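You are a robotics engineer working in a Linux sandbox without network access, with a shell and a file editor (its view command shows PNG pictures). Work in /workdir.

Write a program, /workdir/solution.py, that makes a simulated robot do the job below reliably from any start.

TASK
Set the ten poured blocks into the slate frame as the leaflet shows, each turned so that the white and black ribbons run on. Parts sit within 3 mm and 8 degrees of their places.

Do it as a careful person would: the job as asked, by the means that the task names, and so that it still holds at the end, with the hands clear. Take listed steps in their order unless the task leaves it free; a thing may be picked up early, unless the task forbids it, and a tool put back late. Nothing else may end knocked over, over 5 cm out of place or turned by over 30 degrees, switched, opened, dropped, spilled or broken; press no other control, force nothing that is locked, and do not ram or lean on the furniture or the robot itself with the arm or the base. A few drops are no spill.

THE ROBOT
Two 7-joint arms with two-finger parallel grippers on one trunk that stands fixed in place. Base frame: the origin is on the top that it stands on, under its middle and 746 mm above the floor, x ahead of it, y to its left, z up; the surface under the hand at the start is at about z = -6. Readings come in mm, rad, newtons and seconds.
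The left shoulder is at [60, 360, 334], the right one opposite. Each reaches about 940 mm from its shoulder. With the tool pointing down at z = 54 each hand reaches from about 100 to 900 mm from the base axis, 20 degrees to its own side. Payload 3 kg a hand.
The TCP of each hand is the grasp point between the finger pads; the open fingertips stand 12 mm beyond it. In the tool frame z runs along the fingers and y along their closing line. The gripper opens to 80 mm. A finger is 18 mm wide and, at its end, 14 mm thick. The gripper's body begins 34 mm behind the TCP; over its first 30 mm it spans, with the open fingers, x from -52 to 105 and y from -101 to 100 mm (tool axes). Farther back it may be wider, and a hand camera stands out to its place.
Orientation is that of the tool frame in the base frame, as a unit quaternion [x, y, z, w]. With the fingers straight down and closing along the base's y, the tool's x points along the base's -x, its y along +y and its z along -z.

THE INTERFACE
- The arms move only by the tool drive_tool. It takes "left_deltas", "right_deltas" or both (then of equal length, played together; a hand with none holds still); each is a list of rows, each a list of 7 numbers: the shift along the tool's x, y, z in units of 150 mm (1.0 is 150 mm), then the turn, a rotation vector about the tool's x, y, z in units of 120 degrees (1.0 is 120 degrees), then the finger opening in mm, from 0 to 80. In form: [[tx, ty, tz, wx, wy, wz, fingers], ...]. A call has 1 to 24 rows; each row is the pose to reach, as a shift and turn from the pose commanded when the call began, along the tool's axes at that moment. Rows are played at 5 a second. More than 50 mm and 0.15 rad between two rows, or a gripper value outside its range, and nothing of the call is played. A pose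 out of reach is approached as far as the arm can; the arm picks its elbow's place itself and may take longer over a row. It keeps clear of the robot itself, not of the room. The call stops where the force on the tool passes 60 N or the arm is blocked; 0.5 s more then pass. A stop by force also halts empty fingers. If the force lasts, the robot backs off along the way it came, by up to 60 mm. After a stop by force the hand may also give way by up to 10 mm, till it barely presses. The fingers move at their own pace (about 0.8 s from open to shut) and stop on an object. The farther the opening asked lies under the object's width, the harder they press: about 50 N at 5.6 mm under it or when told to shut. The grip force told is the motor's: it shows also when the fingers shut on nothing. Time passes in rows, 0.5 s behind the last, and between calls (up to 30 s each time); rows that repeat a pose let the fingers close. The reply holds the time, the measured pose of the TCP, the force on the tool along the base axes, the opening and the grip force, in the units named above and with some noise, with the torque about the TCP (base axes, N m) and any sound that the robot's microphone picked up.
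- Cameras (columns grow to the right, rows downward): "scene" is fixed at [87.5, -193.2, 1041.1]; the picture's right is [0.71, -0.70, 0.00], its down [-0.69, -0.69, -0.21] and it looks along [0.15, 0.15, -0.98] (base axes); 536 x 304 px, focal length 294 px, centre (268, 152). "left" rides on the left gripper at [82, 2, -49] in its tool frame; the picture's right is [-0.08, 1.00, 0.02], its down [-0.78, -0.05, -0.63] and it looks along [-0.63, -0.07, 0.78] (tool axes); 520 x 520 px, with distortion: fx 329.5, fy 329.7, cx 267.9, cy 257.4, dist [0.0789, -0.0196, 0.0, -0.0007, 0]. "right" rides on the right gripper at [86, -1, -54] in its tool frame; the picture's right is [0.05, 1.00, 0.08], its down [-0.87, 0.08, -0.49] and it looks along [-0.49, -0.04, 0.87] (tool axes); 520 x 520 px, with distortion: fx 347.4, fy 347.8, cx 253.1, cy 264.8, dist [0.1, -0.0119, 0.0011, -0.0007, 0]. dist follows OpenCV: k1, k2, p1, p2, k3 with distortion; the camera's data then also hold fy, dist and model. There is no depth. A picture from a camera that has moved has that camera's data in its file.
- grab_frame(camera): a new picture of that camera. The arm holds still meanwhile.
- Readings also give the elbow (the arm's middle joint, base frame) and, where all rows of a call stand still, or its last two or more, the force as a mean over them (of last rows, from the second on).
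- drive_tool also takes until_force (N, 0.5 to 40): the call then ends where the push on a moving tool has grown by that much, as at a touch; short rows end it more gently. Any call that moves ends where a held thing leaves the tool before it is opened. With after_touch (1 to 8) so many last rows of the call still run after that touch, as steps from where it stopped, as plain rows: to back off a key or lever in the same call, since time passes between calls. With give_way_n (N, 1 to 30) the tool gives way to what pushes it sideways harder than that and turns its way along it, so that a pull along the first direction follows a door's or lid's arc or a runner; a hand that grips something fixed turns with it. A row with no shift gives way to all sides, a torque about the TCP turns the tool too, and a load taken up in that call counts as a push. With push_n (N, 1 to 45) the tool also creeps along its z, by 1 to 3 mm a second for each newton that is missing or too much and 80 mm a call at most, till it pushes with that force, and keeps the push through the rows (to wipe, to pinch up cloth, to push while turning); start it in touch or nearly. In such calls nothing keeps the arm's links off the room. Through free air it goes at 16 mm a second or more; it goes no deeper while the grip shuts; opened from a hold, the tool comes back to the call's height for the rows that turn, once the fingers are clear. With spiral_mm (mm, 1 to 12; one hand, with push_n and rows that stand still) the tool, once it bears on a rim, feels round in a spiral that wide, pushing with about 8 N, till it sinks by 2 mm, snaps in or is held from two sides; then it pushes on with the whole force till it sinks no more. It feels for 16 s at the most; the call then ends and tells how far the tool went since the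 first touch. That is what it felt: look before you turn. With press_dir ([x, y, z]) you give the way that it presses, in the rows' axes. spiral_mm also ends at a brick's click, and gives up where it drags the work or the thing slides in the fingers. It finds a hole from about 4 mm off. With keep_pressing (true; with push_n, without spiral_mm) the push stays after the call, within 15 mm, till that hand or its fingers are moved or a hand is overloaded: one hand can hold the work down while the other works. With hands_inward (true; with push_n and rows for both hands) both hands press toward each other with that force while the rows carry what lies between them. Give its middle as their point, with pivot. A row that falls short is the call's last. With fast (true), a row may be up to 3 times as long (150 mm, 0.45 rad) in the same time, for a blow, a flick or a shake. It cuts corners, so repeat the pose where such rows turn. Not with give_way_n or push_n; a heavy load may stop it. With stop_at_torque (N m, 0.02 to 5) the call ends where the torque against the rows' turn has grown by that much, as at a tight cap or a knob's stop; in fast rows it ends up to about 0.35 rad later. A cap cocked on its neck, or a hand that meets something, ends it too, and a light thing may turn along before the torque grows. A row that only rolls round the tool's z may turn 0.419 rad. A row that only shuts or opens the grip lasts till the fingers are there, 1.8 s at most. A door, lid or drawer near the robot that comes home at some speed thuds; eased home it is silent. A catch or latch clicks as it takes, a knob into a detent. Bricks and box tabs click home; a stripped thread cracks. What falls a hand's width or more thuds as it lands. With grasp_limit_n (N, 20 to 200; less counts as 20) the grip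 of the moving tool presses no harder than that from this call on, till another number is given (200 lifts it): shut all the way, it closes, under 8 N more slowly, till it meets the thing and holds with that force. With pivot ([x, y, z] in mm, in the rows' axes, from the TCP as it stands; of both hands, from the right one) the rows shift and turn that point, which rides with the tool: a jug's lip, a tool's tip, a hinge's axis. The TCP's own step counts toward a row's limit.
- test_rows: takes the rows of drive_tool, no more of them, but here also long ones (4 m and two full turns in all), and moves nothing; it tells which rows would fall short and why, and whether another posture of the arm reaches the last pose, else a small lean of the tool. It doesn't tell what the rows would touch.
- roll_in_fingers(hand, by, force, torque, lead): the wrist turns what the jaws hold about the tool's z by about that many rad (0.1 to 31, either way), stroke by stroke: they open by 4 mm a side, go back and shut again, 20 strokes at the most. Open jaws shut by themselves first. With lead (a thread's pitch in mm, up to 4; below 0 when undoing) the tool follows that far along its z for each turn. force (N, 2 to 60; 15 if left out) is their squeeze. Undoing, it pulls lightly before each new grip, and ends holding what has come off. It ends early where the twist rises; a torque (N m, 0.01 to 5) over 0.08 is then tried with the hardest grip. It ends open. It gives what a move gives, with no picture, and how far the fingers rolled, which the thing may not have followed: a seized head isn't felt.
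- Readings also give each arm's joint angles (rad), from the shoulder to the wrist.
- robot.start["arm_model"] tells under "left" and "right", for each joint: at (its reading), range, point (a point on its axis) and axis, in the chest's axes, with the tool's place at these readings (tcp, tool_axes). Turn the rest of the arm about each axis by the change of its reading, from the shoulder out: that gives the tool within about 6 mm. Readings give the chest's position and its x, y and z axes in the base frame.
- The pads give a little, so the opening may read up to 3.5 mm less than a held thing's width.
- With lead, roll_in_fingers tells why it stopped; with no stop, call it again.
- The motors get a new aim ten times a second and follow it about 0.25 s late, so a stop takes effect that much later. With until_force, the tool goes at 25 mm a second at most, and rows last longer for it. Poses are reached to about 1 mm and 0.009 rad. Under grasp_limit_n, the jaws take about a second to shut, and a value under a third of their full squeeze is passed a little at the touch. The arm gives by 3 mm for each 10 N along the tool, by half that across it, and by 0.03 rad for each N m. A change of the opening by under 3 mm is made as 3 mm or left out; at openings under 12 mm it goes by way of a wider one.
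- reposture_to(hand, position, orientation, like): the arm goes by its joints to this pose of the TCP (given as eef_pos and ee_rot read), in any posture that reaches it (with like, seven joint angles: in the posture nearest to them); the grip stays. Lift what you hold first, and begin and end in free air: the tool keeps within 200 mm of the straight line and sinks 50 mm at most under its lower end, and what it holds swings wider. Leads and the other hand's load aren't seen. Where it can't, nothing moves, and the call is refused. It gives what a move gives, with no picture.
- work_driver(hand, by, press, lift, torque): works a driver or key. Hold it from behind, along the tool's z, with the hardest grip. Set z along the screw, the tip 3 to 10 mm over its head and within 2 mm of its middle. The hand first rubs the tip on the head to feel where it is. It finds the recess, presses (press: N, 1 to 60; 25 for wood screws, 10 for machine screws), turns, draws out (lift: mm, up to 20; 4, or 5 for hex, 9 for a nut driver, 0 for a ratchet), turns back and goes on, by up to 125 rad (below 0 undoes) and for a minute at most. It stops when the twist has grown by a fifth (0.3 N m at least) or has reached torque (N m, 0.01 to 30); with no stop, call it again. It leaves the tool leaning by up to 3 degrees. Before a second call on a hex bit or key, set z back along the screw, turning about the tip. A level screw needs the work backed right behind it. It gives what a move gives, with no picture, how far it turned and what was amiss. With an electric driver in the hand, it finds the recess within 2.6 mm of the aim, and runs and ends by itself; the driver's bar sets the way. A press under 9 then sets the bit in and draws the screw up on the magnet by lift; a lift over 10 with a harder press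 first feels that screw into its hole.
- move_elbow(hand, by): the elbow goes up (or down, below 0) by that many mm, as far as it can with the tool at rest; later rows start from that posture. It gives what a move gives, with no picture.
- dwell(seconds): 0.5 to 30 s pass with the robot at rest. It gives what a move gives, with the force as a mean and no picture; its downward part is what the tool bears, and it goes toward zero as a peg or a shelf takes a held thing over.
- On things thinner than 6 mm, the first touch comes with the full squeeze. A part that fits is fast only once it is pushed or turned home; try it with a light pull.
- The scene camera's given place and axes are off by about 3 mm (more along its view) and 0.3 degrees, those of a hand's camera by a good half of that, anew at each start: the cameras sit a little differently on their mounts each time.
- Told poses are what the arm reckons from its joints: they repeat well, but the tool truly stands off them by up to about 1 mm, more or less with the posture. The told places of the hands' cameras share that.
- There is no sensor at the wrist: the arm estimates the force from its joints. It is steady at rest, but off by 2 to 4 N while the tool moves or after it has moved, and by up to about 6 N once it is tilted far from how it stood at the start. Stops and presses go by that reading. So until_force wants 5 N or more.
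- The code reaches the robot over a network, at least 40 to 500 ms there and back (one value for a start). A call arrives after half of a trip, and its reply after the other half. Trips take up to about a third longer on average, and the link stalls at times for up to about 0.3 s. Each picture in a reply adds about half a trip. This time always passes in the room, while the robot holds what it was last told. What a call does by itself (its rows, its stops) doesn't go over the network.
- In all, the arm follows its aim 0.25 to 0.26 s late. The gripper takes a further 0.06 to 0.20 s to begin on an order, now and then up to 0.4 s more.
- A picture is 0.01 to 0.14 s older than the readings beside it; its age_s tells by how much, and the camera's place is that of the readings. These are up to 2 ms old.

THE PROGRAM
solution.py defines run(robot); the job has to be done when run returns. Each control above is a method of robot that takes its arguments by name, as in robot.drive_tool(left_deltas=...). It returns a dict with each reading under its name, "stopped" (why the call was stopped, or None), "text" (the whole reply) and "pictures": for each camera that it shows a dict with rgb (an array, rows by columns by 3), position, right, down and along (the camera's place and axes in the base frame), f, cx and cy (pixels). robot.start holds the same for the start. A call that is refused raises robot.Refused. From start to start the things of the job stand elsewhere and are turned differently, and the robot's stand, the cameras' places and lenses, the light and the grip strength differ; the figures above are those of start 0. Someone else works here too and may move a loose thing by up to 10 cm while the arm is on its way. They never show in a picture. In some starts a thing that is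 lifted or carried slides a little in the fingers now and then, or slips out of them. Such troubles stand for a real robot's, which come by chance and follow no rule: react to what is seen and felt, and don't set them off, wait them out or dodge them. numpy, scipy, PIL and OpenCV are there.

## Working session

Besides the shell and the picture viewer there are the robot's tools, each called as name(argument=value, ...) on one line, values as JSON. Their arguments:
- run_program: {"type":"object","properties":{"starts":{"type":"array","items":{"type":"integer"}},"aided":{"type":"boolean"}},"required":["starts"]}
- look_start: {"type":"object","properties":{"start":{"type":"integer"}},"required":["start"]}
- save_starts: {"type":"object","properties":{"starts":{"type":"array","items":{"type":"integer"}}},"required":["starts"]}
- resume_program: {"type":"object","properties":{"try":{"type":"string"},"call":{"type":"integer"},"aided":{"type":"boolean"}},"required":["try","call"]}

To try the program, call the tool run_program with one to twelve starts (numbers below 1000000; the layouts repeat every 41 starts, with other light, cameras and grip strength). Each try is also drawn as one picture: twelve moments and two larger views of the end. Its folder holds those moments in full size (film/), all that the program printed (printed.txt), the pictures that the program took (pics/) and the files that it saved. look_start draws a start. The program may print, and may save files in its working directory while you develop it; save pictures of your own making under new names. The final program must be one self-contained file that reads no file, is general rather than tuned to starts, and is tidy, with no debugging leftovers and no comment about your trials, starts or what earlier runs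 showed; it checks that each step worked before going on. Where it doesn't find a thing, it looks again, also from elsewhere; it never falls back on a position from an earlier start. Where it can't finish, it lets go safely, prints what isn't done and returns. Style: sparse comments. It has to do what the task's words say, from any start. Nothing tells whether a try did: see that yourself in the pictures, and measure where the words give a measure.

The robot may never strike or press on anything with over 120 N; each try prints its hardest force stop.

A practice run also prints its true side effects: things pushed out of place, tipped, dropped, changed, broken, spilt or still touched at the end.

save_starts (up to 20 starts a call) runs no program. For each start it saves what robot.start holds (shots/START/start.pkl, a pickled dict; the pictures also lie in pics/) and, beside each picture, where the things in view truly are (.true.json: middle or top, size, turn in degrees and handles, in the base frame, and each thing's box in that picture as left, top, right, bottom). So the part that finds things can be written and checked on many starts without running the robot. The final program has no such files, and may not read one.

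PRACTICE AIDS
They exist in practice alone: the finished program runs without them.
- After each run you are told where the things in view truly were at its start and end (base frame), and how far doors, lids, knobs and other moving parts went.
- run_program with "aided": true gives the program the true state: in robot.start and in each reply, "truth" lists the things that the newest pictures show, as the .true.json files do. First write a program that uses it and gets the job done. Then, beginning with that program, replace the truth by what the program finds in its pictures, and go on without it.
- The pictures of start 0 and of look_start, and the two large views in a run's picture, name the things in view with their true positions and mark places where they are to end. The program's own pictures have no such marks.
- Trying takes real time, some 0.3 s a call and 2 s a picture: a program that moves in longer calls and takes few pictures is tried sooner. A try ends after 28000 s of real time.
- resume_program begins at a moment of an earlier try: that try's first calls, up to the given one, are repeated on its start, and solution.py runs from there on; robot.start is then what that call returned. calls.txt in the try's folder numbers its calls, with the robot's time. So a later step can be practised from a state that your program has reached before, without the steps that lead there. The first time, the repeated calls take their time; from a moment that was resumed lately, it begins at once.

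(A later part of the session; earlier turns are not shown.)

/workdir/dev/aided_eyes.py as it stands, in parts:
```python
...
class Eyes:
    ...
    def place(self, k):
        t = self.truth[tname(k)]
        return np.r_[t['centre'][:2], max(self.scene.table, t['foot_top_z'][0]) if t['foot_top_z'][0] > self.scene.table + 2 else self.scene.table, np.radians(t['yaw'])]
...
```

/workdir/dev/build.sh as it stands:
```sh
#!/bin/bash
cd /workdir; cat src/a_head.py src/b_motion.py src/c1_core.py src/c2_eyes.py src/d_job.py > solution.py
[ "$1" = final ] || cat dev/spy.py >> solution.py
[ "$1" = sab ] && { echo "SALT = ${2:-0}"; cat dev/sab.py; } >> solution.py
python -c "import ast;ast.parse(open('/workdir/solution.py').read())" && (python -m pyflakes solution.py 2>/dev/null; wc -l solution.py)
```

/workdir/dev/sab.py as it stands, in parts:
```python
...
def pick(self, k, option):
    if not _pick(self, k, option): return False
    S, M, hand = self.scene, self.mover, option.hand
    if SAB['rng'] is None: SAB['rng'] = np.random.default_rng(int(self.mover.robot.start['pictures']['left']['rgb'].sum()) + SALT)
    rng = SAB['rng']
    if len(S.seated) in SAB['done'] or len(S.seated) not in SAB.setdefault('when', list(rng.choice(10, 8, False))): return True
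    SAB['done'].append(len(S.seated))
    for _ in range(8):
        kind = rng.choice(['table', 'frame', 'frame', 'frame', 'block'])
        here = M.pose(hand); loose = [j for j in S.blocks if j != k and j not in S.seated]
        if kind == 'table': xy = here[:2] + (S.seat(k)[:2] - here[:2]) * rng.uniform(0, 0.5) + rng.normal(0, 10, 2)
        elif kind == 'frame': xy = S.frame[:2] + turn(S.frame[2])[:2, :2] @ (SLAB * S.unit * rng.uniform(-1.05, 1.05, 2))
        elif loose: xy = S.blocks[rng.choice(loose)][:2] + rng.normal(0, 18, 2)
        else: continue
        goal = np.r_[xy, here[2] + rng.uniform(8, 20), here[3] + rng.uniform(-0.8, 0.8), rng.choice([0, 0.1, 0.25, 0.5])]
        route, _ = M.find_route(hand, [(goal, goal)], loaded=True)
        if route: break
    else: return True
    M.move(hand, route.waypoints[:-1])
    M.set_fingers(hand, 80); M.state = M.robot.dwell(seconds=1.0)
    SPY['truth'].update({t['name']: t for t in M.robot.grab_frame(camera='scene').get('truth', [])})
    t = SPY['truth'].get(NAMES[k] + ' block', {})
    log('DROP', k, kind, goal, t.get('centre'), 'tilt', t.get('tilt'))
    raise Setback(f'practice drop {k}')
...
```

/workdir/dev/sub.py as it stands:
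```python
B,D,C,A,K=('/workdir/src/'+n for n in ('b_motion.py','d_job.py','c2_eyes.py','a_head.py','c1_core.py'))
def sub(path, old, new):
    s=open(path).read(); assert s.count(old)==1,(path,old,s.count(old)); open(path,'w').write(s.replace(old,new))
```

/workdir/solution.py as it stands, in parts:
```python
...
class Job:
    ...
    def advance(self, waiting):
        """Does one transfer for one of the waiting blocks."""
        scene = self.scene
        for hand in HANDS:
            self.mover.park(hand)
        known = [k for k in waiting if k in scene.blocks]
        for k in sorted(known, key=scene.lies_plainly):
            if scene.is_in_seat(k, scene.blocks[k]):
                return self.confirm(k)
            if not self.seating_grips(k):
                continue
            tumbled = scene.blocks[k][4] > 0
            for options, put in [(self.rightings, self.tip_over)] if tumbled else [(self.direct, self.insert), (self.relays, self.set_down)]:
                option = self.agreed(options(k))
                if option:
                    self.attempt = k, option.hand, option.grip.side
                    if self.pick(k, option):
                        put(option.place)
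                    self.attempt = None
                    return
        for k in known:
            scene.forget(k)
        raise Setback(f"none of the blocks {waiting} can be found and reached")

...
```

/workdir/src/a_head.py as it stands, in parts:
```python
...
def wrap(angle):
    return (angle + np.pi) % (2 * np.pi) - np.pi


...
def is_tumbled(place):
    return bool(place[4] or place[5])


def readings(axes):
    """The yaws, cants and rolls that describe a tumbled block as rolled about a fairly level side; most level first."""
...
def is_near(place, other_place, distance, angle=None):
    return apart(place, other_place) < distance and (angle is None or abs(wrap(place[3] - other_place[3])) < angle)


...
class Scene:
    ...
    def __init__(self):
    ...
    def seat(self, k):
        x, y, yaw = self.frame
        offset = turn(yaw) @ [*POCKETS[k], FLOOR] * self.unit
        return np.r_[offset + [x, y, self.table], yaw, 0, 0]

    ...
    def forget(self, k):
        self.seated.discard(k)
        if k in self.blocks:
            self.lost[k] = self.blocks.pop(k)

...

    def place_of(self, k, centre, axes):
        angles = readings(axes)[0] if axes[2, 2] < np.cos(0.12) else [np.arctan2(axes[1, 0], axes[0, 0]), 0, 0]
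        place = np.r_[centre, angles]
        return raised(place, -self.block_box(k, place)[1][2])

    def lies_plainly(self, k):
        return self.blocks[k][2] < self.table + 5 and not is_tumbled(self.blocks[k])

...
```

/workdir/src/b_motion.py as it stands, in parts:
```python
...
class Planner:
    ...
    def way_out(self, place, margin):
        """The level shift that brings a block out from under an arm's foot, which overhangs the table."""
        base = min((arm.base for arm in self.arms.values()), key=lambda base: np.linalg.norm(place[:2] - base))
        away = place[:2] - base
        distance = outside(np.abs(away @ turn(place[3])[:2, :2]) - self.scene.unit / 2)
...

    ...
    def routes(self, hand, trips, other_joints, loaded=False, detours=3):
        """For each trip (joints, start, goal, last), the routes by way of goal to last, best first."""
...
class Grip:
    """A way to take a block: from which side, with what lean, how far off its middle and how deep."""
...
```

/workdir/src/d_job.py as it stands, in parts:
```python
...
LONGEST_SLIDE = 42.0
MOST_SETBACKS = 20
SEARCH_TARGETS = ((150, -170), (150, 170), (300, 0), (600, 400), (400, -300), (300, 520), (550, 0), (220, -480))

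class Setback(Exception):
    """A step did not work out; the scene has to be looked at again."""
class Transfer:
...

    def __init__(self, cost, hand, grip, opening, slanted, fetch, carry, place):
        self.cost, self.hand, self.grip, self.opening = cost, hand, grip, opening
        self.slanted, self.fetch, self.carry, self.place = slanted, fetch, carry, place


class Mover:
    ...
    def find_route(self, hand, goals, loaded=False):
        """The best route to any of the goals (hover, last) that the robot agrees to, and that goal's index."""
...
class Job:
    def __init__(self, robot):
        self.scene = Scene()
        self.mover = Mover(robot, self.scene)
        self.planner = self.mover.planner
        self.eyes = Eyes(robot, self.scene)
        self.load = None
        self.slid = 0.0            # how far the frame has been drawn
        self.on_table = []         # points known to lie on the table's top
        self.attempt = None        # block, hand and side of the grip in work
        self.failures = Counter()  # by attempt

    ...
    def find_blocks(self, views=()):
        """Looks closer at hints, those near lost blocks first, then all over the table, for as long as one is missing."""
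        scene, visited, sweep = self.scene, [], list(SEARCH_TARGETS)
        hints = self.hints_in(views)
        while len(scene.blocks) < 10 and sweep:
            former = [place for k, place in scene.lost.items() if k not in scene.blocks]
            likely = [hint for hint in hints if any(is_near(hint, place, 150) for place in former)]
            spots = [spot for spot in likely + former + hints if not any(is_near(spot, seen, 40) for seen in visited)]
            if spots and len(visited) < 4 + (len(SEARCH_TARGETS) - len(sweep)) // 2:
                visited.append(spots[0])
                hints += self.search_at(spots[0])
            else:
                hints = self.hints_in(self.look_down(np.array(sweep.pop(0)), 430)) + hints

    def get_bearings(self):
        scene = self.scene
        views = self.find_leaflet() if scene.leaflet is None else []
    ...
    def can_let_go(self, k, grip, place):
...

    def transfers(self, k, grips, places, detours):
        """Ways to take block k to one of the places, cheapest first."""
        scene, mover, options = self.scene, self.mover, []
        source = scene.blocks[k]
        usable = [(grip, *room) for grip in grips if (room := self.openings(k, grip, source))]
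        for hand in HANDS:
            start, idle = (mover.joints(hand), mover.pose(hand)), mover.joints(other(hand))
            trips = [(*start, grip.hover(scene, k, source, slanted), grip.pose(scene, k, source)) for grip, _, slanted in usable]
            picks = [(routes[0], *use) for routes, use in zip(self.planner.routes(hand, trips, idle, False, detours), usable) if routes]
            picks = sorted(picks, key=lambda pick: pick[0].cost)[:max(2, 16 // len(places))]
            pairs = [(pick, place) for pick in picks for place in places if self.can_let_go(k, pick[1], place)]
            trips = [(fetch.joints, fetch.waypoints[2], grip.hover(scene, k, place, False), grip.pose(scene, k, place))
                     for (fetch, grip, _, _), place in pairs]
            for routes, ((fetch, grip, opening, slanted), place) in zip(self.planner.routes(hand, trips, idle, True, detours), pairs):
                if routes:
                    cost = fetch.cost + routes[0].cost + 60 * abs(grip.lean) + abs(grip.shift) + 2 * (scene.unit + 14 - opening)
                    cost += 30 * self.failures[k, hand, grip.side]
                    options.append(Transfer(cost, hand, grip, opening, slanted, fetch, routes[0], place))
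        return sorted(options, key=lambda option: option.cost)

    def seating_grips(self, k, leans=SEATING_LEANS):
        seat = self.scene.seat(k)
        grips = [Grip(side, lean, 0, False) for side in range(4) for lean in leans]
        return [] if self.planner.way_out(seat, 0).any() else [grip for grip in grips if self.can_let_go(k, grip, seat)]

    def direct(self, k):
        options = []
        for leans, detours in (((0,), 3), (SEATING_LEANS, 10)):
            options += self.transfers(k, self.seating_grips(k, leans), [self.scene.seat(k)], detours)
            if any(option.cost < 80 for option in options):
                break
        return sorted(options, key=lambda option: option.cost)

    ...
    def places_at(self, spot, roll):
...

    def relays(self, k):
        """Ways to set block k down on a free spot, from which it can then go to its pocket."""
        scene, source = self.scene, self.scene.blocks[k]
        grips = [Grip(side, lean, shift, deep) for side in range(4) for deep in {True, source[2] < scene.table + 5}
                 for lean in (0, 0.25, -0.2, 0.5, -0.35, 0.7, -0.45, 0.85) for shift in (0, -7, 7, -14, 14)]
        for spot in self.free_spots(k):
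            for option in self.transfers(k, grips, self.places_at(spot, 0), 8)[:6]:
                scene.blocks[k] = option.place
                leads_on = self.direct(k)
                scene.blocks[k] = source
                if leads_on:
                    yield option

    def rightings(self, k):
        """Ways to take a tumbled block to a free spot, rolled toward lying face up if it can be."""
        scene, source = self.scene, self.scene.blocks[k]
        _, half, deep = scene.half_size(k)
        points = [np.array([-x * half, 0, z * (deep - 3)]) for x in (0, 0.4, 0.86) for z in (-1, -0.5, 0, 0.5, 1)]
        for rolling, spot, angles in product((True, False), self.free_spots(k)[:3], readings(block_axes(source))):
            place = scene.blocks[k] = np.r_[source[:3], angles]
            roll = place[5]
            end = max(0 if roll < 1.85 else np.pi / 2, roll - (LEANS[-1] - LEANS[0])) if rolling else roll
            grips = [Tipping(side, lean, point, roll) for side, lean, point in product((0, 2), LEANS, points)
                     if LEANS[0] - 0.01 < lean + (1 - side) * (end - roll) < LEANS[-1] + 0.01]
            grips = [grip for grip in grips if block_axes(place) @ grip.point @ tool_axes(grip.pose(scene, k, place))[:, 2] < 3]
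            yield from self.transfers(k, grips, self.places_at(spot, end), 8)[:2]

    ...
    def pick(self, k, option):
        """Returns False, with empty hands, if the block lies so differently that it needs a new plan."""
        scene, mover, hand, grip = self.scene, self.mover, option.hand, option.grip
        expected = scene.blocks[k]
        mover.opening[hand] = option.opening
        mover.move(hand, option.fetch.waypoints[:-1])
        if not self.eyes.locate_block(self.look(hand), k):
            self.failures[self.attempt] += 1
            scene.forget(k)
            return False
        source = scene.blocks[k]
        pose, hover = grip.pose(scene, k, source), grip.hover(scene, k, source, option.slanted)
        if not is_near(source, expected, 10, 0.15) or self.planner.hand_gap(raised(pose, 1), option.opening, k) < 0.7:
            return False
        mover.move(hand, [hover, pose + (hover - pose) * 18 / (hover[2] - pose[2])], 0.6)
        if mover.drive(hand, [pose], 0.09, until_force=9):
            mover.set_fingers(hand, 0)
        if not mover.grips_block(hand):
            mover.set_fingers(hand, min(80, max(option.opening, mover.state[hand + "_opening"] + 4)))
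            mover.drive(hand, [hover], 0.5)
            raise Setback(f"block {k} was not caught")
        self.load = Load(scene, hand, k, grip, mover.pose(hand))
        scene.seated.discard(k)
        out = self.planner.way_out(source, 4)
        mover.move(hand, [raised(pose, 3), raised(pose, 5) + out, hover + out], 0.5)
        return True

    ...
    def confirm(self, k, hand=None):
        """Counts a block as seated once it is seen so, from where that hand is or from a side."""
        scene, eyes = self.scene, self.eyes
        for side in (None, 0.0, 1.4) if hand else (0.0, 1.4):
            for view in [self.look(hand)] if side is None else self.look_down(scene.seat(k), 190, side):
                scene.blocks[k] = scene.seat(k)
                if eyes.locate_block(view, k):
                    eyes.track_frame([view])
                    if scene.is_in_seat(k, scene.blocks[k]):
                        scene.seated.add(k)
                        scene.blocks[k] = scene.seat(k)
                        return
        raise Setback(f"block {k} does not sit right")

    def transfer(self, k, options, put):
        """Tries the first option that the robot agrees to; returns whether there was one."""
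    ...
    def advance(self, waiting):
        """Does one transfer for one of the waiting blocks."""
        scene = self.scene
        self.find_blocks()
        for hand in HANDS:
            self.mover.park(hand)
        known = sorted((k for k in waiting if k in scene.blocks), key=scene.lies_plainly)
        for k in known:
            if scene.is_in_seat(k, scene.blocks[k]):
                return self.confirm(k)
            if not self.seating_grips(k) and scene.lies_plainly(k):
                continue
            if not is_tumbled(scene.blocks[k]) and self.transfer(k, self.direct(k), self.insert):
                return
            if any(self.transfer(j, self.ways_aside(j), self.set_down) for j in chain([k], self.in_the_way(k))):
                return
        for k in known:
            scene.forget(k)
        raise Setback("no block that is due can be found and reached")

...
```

```bash
cd /workdir/dev; python - <<'E'
from sub import *
sub(A,'''    def place_of(self, k, centre, axes):
        angles = readings(axes)[0] if axes[2, 2] < np.cos(0.12) else [np.arctan2(axes[1, 0], axes[0, 0]), 0, 0]
''','''    def place_of(self, k, centre, axes):
        angles = [np.arctan2(-axes[0, 1], axes[1, 1]), 0, 0]
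        if axes[2, 2] < np.cos(0.12):
            angles = min(readings(axes), key=lambda reading: abs(wrap(reading[0] - angles[0])))
''')
sub(D,'''    def __init__(self, cost, hand, grip, opening, slanted, fetch, carry, place):
        self.cost, self.hand, self.grip, self.opening = cost, hand, grip, opening
        self.slanted, self.fetch, self.carry, self.place = slanted, fetch, carry, place
''','''    def __init__(self, cost, hand, grip, opening, slanted, fetch, carry, source, place):
        self.cost, self.hand, self.grip, self.opening, self.slanted = cost, hand, grip, opening, slanted
        self.fetch, self.carry, self.source, self.place = fetch, carry, source, place
''')
sub(D,'''    def transfers(self, k, grips, places, detours):
        """Ways to take block k to one of the places, cheapest first."""
        scene, mover, options = self.scene, self.mover, []
        source = scene.blocks[k]
''','''    def transfers(self, k, source, grips, places, detours):
        """Ways to take block k from the source to one of the places, cheapest first."""
        scene, mover, options = self.scene, self.mover, []
''')
sub(D,'fetch, routes[0], place))','fetch, routes[0], source, place))')
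sub(D,'''        seat = self.scene.seat(k)
        grips = [Grip(side, lean, 0, False) for side in range(4) for lean in leans]
        return [] if self.planner.way_out(seat, 0).any() else [grip for grip in grips if self.can_let_go(k, grip, seat)]

    def direct(self, k):
''','''        scene, seat = self.scene, self.scene.seat(k)
        if self.planner.way_out(seat, 0).any() or any(is_near(seat, place, scene.unit) for j, place in scene.blocks.items() if j != k):
            return []
        grips = [Grip(side, lean, 0, False) for side in range(4) for lean in leans]
        return [grip for grip in grips if self.can_let_go(k, grip, seat)]

    def direct(self, k, source):
''')
sub(D,'self.transfers(k, self.seating_grips(k, leans),','self.transfers(k, source, self.seating_grips(k, leans),')
sub(D,'''            for option in self.transfers(k, grips, self.places_at(spot, 0), 8)[:6]:
                scene.blocks[k] = option.place
                leads_on = self.direct(k)
                scene.blocks[k] = source
                if leads_on:
                    yield option
''','''            for option in self.transfers(k, source, grips, self.places_at(spot, 0), 8)[:6]:
                if self.direct(k, option.place):
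                    yield option
''')
sub(D,'''            place = scene.blocks[k] = np.r_[source[:3], angles]
            roll = place[5]
''','''            place, roll = np.r_[source[:3], angles], angles[2]
''')
sub(D,'self.transfers(k, grips, self.places_at(spot, end), 8)[:2]','self.transfers(k, place, grips, self.places_at(spot, end), 8)[:2]')
sub(D,'''        expected = scene.blocks[k]
        mover.opening''','''        scene.blocks[k] = option.source
        mover.opening''')
sub(D,'is_near(source, expected, 10, 0.15)','is_near(source, option.source, 10, 0.15)')
sub(D,'''            if not self.seating_grips(k) and scene.lies_plainly(k):
                continue
            if not is_tumbled(scene.blocks[k]) and self.transfer(k, self.direct(k), self.insert):''','''            if not self.seating_grips(k):
                continue
            if not is_tumbled(scene.blocks[k]) and self.transfer(k, self.direct(k, scene.blocks[k]), self.insert):''')
sub(D,'''                        return
        raise Setback(f"block {k} does not sit right")''','''                        return
        scene.forget(k)
        raise Setback(f"block {k} does not sit right")''')
sub(D,'''        while len(scene.blocks) < 10 and sweep:
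''','''        while len(scene.blocks) < 10 and sweep and self.vain_sweeps < MOST_SWEEPS:
''')
sub(D,'''430)) + hints

''','''430)) + hints
        self.vain_sweeps += len(scene.blocks) < 10

''')
sub(D,'MOST_SETBACKS = 20\n','MOST_SETBACKS, MOST_SWEEPS = 20, 4\n')
sub(D,'''        self.slid = 0.0 ''','''        self.vain_sweeps = 0
        self.slid = 0.0 ''')
E
./build.sh sab 1; grep -n "grab_frame" ../runs/023_start13/calls.txt | awk 'NR>55 && NR<80' | cut -c1-80 | head -30; grep -n " 81[0-9]\.\| 80[0-9]\." ../runs/023_start12/calls.txt | cut -c1-80 | head
```

```text
1990 solution.py
226:226 325.1 s grab_frame
229:229 328.5 s grab_frame
232:232 332.7 s grab_frame
237:237 344.6 s grab_frame
244:244 353.4 s grab_frame
251:251 360.2 s grab_frame
255:255 369.9 s grab_frame
264:264 381.4 s grab_frame
267:267 385.8 s grab_frame
268:268 385.9 s grab_frame
269:269 386.0 s grab_frame
272:272 390.9 s grab_frame
275:275 394.3 s grab_frame
278:278 398.5 s grab_frame
282:282 408.0 s grab_frame
289:289 414.9 s grab_frame
296:296 421.7 s grab_frame
298:298 425.8 s grab_frame
299:299 425.9 s grab_frame
300:300 426.0 s grab_frame
303:303 430.4 s grab_frame
306:306 433.8 s grab_frame
309:309 438.0 s grab_frame
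311:311 443.4 s grab_frame
513:513 800.8 s drive_tool
514:514 801.0 s grab_frame
515:515 801.6 s test_rows
516:516 803.5 s drive_tool
517:517 803.7 s grab_frame
518:518 804.5 s test_rows
519:519 808.2 s drive_tool
520:520 808.5 s grab_frame
521:521 812.9 s reposture_to
522:522 816.6 s test_rows
```

```bash
cd /workdir/dev; ./build.sh
```

```text
1947 solution.py
```

resume_program(try="023_start13", call=299, aided=true)

```text
start 13: the program crashed; ended at 435 s after 11 calls; force stops 0; side effects: none; picture: runs/024_start13/film.png
truly, at the start (base frame, mm): slate frame middle [390.0, 2.0, 8.0], turned -88.0 degrees; low purple block middle [310.0, 285.0, 8.0], turned -118.0 degrees; tall purple block middle [506.0, -67.0, 15.0], turned 56.0 degrees; tall blue block middle [291.0, -239.0, 15.0], turned -108.0 degrees; low blue block middle [202.0, 40.0, 8.0], turned -86.0 degrees; low green block middle [518.0, -241.0, 8.0], turned 177.0 degrees; tall green block middle [240.0, 199.0, 15.0], turned -18.0 degrees; tall yellow block middle [449.0, 232.0, 15.0], turned -93.0 degrees; low yellow block middle [251.0, 344.0, 8.0], turned -105.0 degrees; low red block middle [435.0, -195.0, 8.0], turned -28.0 degrees; tall red block middle [142.0, -189.0, 15.0], turned -15.0 degrees; leaflet middle [672.0, 81.0, 123.0], turned -89.0 degrees
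truly, at the end (base frame, mm): slate frame middle [390.0, 2.0, 8.0], turned -88.0 degrees; low purple block middle [419.0, 106.0, 18.0], turned -88.0 degrees; tall purple block middle [506.0, -67.0, 15.0], turned 56.0 degrees; tall blue block middle [291.0, -239.0, 15.0], turned -108.0 degrees; low blue block middle [370.0, 53.0, 18.0], turned -88.0 degrees; low green block middle [375.0, -105.0, 22.0], turned -180.0 degrees; tall green block middle [240.0, 199.0, 15.0], turned -18.0 degrees; tall yellow block middle [449.0, 232.0, 15.0], turned -93.0 degrees; low yellow block middle [373.0, -50.0, 18.0], turned -88.0 degrees; low red block middle [426.0, -101.0, 18.0], turned -88.0 degrees; tall red block middle [142.0, -189.0, 15.0], turned -15.0 degrees
t 435 cpu 2 pics 4
Traceback (most recent call last):
  File "solution.py", line 1946, in run
    try: J.run()
         ~~~~~^^
  File "solution.py", line 1842, in run
    self.work()
    ~~~~~~~~~^^
  File "solution.py", line 1877, in g
    try: r = f(self, *a, **kw)
             ~^^^^^^^^^^^^^^^^
  File "solution.py", line 1826, in work
    self.get_bearings()
    ~~~~~~~~~~~~~~~~~^^
  File "solution.py", line 1464, in get_bearings
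    self.calibrate(views)
    ~~~~~~~~~~~~~~^^^^^^^
  File "solution.py", line 1421, in calibrate
    views += self.look_at(hand, centre, 260, self.bearing(hand, centre) + np.array(yaws), leans)
             ~~~~~~~~~~~~^^^^^^^^^^^^^^^^^^^^^^^^^^^^^^^^^^^^^^^^^^^^^^^^^^^^^^^^^^^^^^^^^^^^^^^
  File "solution.py", line 1359, in look_at
    poses[:, :3] = target - tool_axes(poses) @ self.eyes.focus(hand, distance)
                                               ~~~~~~~~~~~~~~~^^^^^^^^^^^^^^^^
  File "solution.py", line 760, in focus
    camera = start["pictures"][hand]
             ~~~~~~~~~~~~~~~~~^^^^^^
KeyError: 'left'
```

```bash
cd /workdir/dev; python - <<'E'
s=open('sab.py').read()
s=s.replace("['table', 'frame', 'frame', 'frame', 'block']","['table', 'frame', 'frame', 'pocket', 'pocket', 'block']")
s=s.replace("        elif loose:","""        elif kind == 'pocket':
            free = [j for j in range(10) if j not in S.seated]
            j = rng.choice(sorted(free, key=lambda j: -sum(is_near(S.seat(j), S.seat(i), 1.3 * S.unit) for i in S.seated))[:2]); xy = S.seat(j)[:2] + rng.normal(0, 2, 2)
        elif loose:""")
s=s.replace("        route, _ = M.find_route(hand, [(goal, goal)], loaded=True)","""        if kind == 'pocket': goal[3:] = S.frame[2] + np.pi / 2 * np.round((goal[3] - S.frame[2]) / (np.pi / 2)), option.grip.lean
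        route, _ = M.find_route(hand, [(goal, goal)], loaded=True)""")
open('sab.py','w').write(s)
E
./build.sh sab 1; rm -rf ../runs/0[01]*/v*.pkl; du -sh ../runs
```

```text
1994 solution.py
2.1G	../runs
```

run_program(starts=[13,16,17,18], aided=true)

```text
start 13: the program ran to its end; ended at 1099 s after 775 calls; force stops 0; side effects: none; picture: runs/025_start13/film.png
truly, at the start (base frame, mm): slate frame middle [390.0, 2.0, 8.0], turned -88.0 degrees; low purple block middle [310.0, 285.0, 8.0], turned -118.0 degrees; tall purple block middle [506.0, -67.0, 15.0], turned 56.0 degrees; tall blue block middle [291.0, -239.0, 15.0], turned -108.0 degrees; low blue block middle [202.0, 40.0, 8.0], turned -86.0 degrees; low green block middle [518.0, -241.0, 8.0], turned 177.0 degrees; tall green block middle [240.0, 199.0, 15.0], turned -18.0 degrees; tall yellow block middle [449.0, 232.0, 15.0], turned -93.0 degrees; low yellow block middle [251.0, 344.0, 8.0], turned -105.0 degrees; low red block middle [435.0, -195.0, 8.0], turned -28.0 degrees; tall red block middle [142.0, -189.0, 15.0], turned -15.0 degrees; leaflet middle [672.0, 81.0, 123.0], turned -89.0 degrees
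truly, at the end (base frame, mm): slate frame middle [389.0, 3.0, 8.0], turned -88.0 degrees; low purple block middle [419.0, 107.0, 18.0], turned -88.0 degrees; tall purple block middle [367.0, 106.0, 25.0], turned -88.0 degrees; tall blue block middle [420.0, 55.0, 25.0], turned -88.0 degrees; low blue block middle [368.0, 54.0, 18.0], turned -89.0 degrees; low green block middle [422.0, 3.0, 18.0], turned -88.0 degrees; tall green block middle [370.0, 2.0, 25.0], turned -88.0 degrees; tall yellow block middle [424.0, -48.0, 25.0], turned -88.0 degrees; low yellow block middle [371.0, -50.0, 18.0], turned -88.0 degrees; low red block middle [425.0, -99.0, 18.0], turned -89.0 degrees; tall red block middle [373.0, -101.0, 25.0], turned -88.0 degrees
All ten blocks sit in the frame as the leaflet shows.
t 1099 cpu 102 pics 154

start 16: the program ran to its end; ended at 1207 s after 793 calls; force stops 0; side effects: none; picture: runs/025_start16/film.png
truly, at the start (base frame, mm): slate frame middle [368.0, 228.0, 2.0], turned -90.0 degrees; low purple block middle [357.0, 459.0, 1.0], turned 126.0 degrees; tall purple block middle [533.0, 23.0, 8.0], turned -87.0 degrees; tall blue block middle [489.0, 121.0, 8.0], turned 93.0 degrees; low blue block middle [243.0, 341.0, 1.0], turned -8.0 degrees; low green block middle [220.0, -138.0, 1.0], turned 134.0 degrees; tall green block middle [233.0, 519.0, 8.0], turned 164.0 degrees; tall yellow block middle [489.0, 295.0, 8.0], turned -167.0 degrees; low yellow block middle [392.0, -91.0, 1.0], turned 61.0 degrees; low red block middle [399.0, 616.0, 1.0], turned -84.0 degrees; tall red block middle [223.0, 252.0, 8.0], turned -69.0 degrees; leaflet middle [654.0, 301.0, 128.0], turned -89.0 degrees
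truly, at the end (base frame, mm): slate frame middle [368.0, 228.0, 2.0], turned -90.0 degrees; low purple block middle [400.0, 330.0, 12.0], turned -90.0 degrees; tall purple block middle [349.0, 331.0, 19.0], turned -90.0 degrees; tall blue block middle [400.0, 279.0, 19.0], turned -91.0 degrees; low blue block middle [350.0, 279.0, 12.0], turned -89.0 degrees; low green block middle [401.0, 228.0, 12.0], turned -90.0 degrees; tall green block middle [349.0, 228.0, 19.0], turned -89.0 degrees; tall yellow block middle [401.0, 176.0, 19.0], turned -90.0 degrees; low yellow block middle [349.0, 176.0, 12.0], turned -90.0 degrees; low red block middle [400.0, 124.0, 12.0], turned -90.0 degrees; tall red block middle [349.0, 124.0, 19.0], turned -90.0 degrees
All ten blocks sit in the frame as the leaflet shows.
t 1207 cpu 120 pics 153

start 17: the program ran to its end; ended at 1379 s after 984 calls; force stops 0; side effects: none; picture: runs/025_start17/film.png
truly, at the start (base frame, mm): slate frame middle [296.0, 62.0, 4.0], turned 58.0 degrees; low purple block middle [98.0, -127.0, 3.0], turned 4.0 degrees; tall purple block middle [578.0, 336.0, 11.0], turned -31.0 degrees; tall blue block middle [410.0, -17.0, 11.0], turned 149.0 degrees; low blue block middle [453.0, 440.0, 3.0], turned 54.0 degrees; low green block middle [742.0, 236.0, 3.0], turned 145.0 degrees; tall green block middle [523.0, 273.0, 11.0], turned -116.0 degrees; tall yellow block middle [134.0, 139.0, 11.0], turned -53.0 degrees; low yellow block middle [269.0, -152.0, 3.0], turned -100.0 degrees; low red block middle [568.0, 104.0, 3.0], turned -27.0 degrees; tall red block middle [463.0, 213.0, 11.0], turned -101.0 degrees; leaflet middle [569.0, -109.0, 122.0], turned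 -135.0 degrees
truly, at the end (base frame, mm): slate frame middle [296.0, 62.0, 4.0], turned 58.0 degrees; low purple block middle [212.0, -11.0, 14.0], turned 58.0 degrees; tall purple block middle [266.0, 46.0, 54.0], turned -42.0 degrees; tall blue block middle [240.0, 35.0, 21.0], turned 58.0 degrees; low blue block middle [285.0, 6.0, 14.0], turned 58.0 degrees; low green block middle [268.0, 80.0, 14.0], turned 57.0 degrees; tall green block middle [313.0, 52.0, 21.0], turned 57.0 degrees; tall yellow block middle [297.0, 124.0, 21.0], turned 58.0 degrees; low yellow block middle [341.0, 96.0, 14.0], turned 57.0 degrees; low red block middle [325.0, 170.0, 14.0], turned 58.0 degrees; tall red block middle [369.0, 141.0, 21.0], turned 58.0 degrees
Not done: these blocks are not set: tall purple
t 1368 cpu 135 pics 226

start 18: the program ran to its end; ended at 1047 s after 651 calls; force stops 0; side effects: none; picture: runs/025_start18/film.png
truly, at the start (base frame, mm): slate frame middle [317.0, 138.0, 1.0], turned -84.0 degrees; low purple block middle [171.0, 218.0, 1.0], turned -47.0 degrees; tall purple block middle [390.0, -157.0, 8.0], turned 5.0 degrees; tall blue block middle [403.0, 335.0, 8.0], turned 66.0 degrees; low blue block middle [482.0, -37.0, 1.0], turned 122.0 degrees; low green block middle [313.0, 536.0, 1.0], turned -137.0 degrees; tall green block middle [506.0, -160.0, 8.0], turned 151.0 degrees; tall yellow block middle [457.0, 156.0, 8.0], turned 54.0 degrees; low yellow block middle [137.0, 13.0, 1.0], turned -20.0 degrees; low red block middle [285.0, -112.0, 1.0], turned 82.0 degrees; tall red block middle [117.0, 144.0, 8.0], turned -81.0 degrees; leaflet middle [633.0, 114.0, 121.0], turned -82.0 degrees
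truly, at the end (base frame, mm): slate frame middle [317.0, 138.0, 1.0], turned -84.0 degrees; low purple block middle [340.0, 253.0, 12.0], turned -84.0 degrees; tall purple block middle [285.0, 247.0, 20.0], turned -85.0 degrees; tall blue block middle [347.0, 198.0, 20.0], turned -84.0 degrees; low blue block middle [291.0, 191.0, 12.0], turned -83.0 degrees; low green block middle [352.0, 143.0, 12.0], turned -84.0 degrees; tall green block middle [296.0, 136.0, 20.0], turned -84.0 degrees; tall yellow block middle [358.0, 87.0, 20.0], turned -84.0 degrees; low yellow block middle [303.0, 81.0, 12.0], turned -83.0 degrees; low red block middle [365.0, 31.0, 12.0], turned -84.0 degrees; tall red block middle [310.0, 25.0, 20.0], turned -84.0 degrees
All ten blocks sit in the frame as the leaflet shows.
t 1047 cpu 75 pics 128
```

```bash
cd /workdir; for r in runs/025*; do python dev/rep2.py $(basename $r) > /tmp/o; head -14 /tmp/o | cut -c1-170; [ $(wc -l < /tmp/o) -gt 14 ] && { echo ...$(wc -l < /tmp/o); tail -1 /tmp/o | cut -c1-200; }; done
```

```text
== 025_start13
   90.3 pick [8 T(45 left [2, (0.34), (5.62), True, array([0. , 0. , 5.62]), (0.18)] 58 False)] -> False
   526.4 !! pick the left hand fell short: out of reach 
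   958.1 !! pick the left hand fell short: the held thing left the tool
   986.1 pick [5 T(75 right [0, 0, 0, False] 58 False)] -> False
   995.8 pick [5 T(44 right [0, 0, 0, False] 58 False)] -> False
   good: 11@10 0@-0 12@10 0@0 11@9 0@-1 0@18 0@27 90@-0 90@-0 0@-0 180@17 90@0 0@0 37@-2 0@0 0@1
== 025_start16
   288.9 locate_load [v38 L(4 [-0.15 -0. 11.89] [0. 0.21 0. ])] -> False S[0.32 0.32 0.33 0.36] err[-11.61 118.44 -51.07 -88.71] tilt11
   432.8 !! work no block that is due can be found and reached 
   good: 90@-8 0@-7 11@2 0@-10 0@1 0@2 0@2 90@-8 180@-8 90@-8 0@-8 11@3 0@-8 90@-8 90@-8 0@-8 0@10
== 025_start17
   140.6 find_stray [[v25 v26 v27] [ 208. -136. 18.54]] -> True  7:[ 207.22 -138.47 -6.68 -2.97 -0.01 3.14] err[-61.78 13.53 -0.45 -70.09] tilt0
   156.6 force left pick g  [ 207.2 -144.7 10.3 -1.4 0.95] [2.6, -2.0, 3.5] [ 1.04 1.1 0.38 1.31 -0.34 1.76 0.11]
   159.7 !! pick block 7 was not caught 
   933.9 find_stray [[v134] [916. 476. 18.14]] -> False 
   953.0 find_stray [[v137] [916. 632. 18.14]] -> False 
   1042.2 find_stray [[v152] [912. 636. 18.14]] -> False 
   1051.5 find_stray [[v153] [916. 476. 18.14]] -> False 
   1120.4 !! work no block that is due can be found and reached 
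   1172.5 find_stray [[v174] [916. 632. 18.74]] -> False 
   1182.1 find_stray [[v175] [916. 468. 18.74]] -> False 
   1286.8 find_stray [[v192] [916. 632. 18.74]] -> False 
   1296.9 find_stray [[v193] [916. 468. 18.74]] -> False 
   1368.3 !! work no block that is due can be found and reached 
...26
   good: 0@13 90@-6 0@-6 11@5 0@-6 0@6 15@5 0@-7 13@3 0@-7 90@-7 0@-7
== 025_start18
   402.5 find_stray [[v50 v51 v52] [372. 212. 15.96]] -> True  0:[377.62 213.42 -5.36 1.28 -0.3 2.87] err[ 3.62 2.42 -3.66 -179.59] tilt180
   413.9 locate_block [v53 0] -> False S[0.35 0.33] [377.62 213.42 -5.36 -0.21 0.26 2.83]err[ 3.62 2.42 -3.66 95.1 ] tilt180
   413.9 pick [0 T(72 left [2, (-0.45), (21.45), True, array([-20.5 , 0. , -6.32]), (2.82)] 72 False)] -> False
   842.9 find_stray [[v99 v100 v101] [144. 156. 15.81]] -> True  2:[143.15 160.14 -9.19 -0.25 0. 3.14] err[-259.85 -174.86 0. -80.6 ] tilt0
   851.0 pick [2 T(107 left [0, (0.95), (11.86), True, array([-9.53, 0. , -7.07]), (3.14)] 62 False)] -> False
   good: 0@10 0@-9 90@11 0@-9 180@10 90@-9 0@-9 90@-9 0@-9 0@-9 90@-9 0@-9 0@36
```

```bash
cd /workdir; ls; ls dev dev/src 2>/dev/null | head -80; wc -l src/*.py dev/src/*.py 2>/dev/null; cat dev/build.sh
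```

```text
dev
pics
runs
shots
solution.py
src
start0
view
dev:
aided_eyes.py
bak
base.py
build.sh
call.py
hard.py
keep.py
kin.py
lg.sh
p1.py
p2.py
p3.py
plan2.py
plan_test.py
probe.py
probe1.py
radii.py
rep.py
rep2.py
s2.py
s3.py
s4.py
s5.py
s6.py
s7.py
s8.py
sab.py
sheet.py
show.py
spy.py
stats.py
stops.py
sub.py
t1.py
t10.py
t11.py
t12.py
t13.py
t14.py
t2.py
t20.py
t21.py
t22.py
t23.py
t24.py
t3.py
t4.py
t5.py
t6.py
t7.py
t8.py
t9.py
util.py
vt.py
  167 src/a_head.py
  273 src/b_motion.py
  157 src/c1_core.py
  592 src/c2_eyes.py
  666 src/d_job.py
 1855 total
#!/bin/bash
cd /workdir; cat src/a_head.py src/b_motion.py src/c1_core.py src/c2_eyes.py src/d_job.py > solution.py
[ "$1" = final ] || cat dev/spy.py >> solution.py
[ "$1" = sab ] && { echo "SALT = ${2:-0}"; cat dev/sab.py; } >> solution.py
python -c "import ast;ast.parse(open('/workdir/solution.py').read())" && (python -m pyflakes solution.py 2>/dev/null; wc -l solution.py)
```

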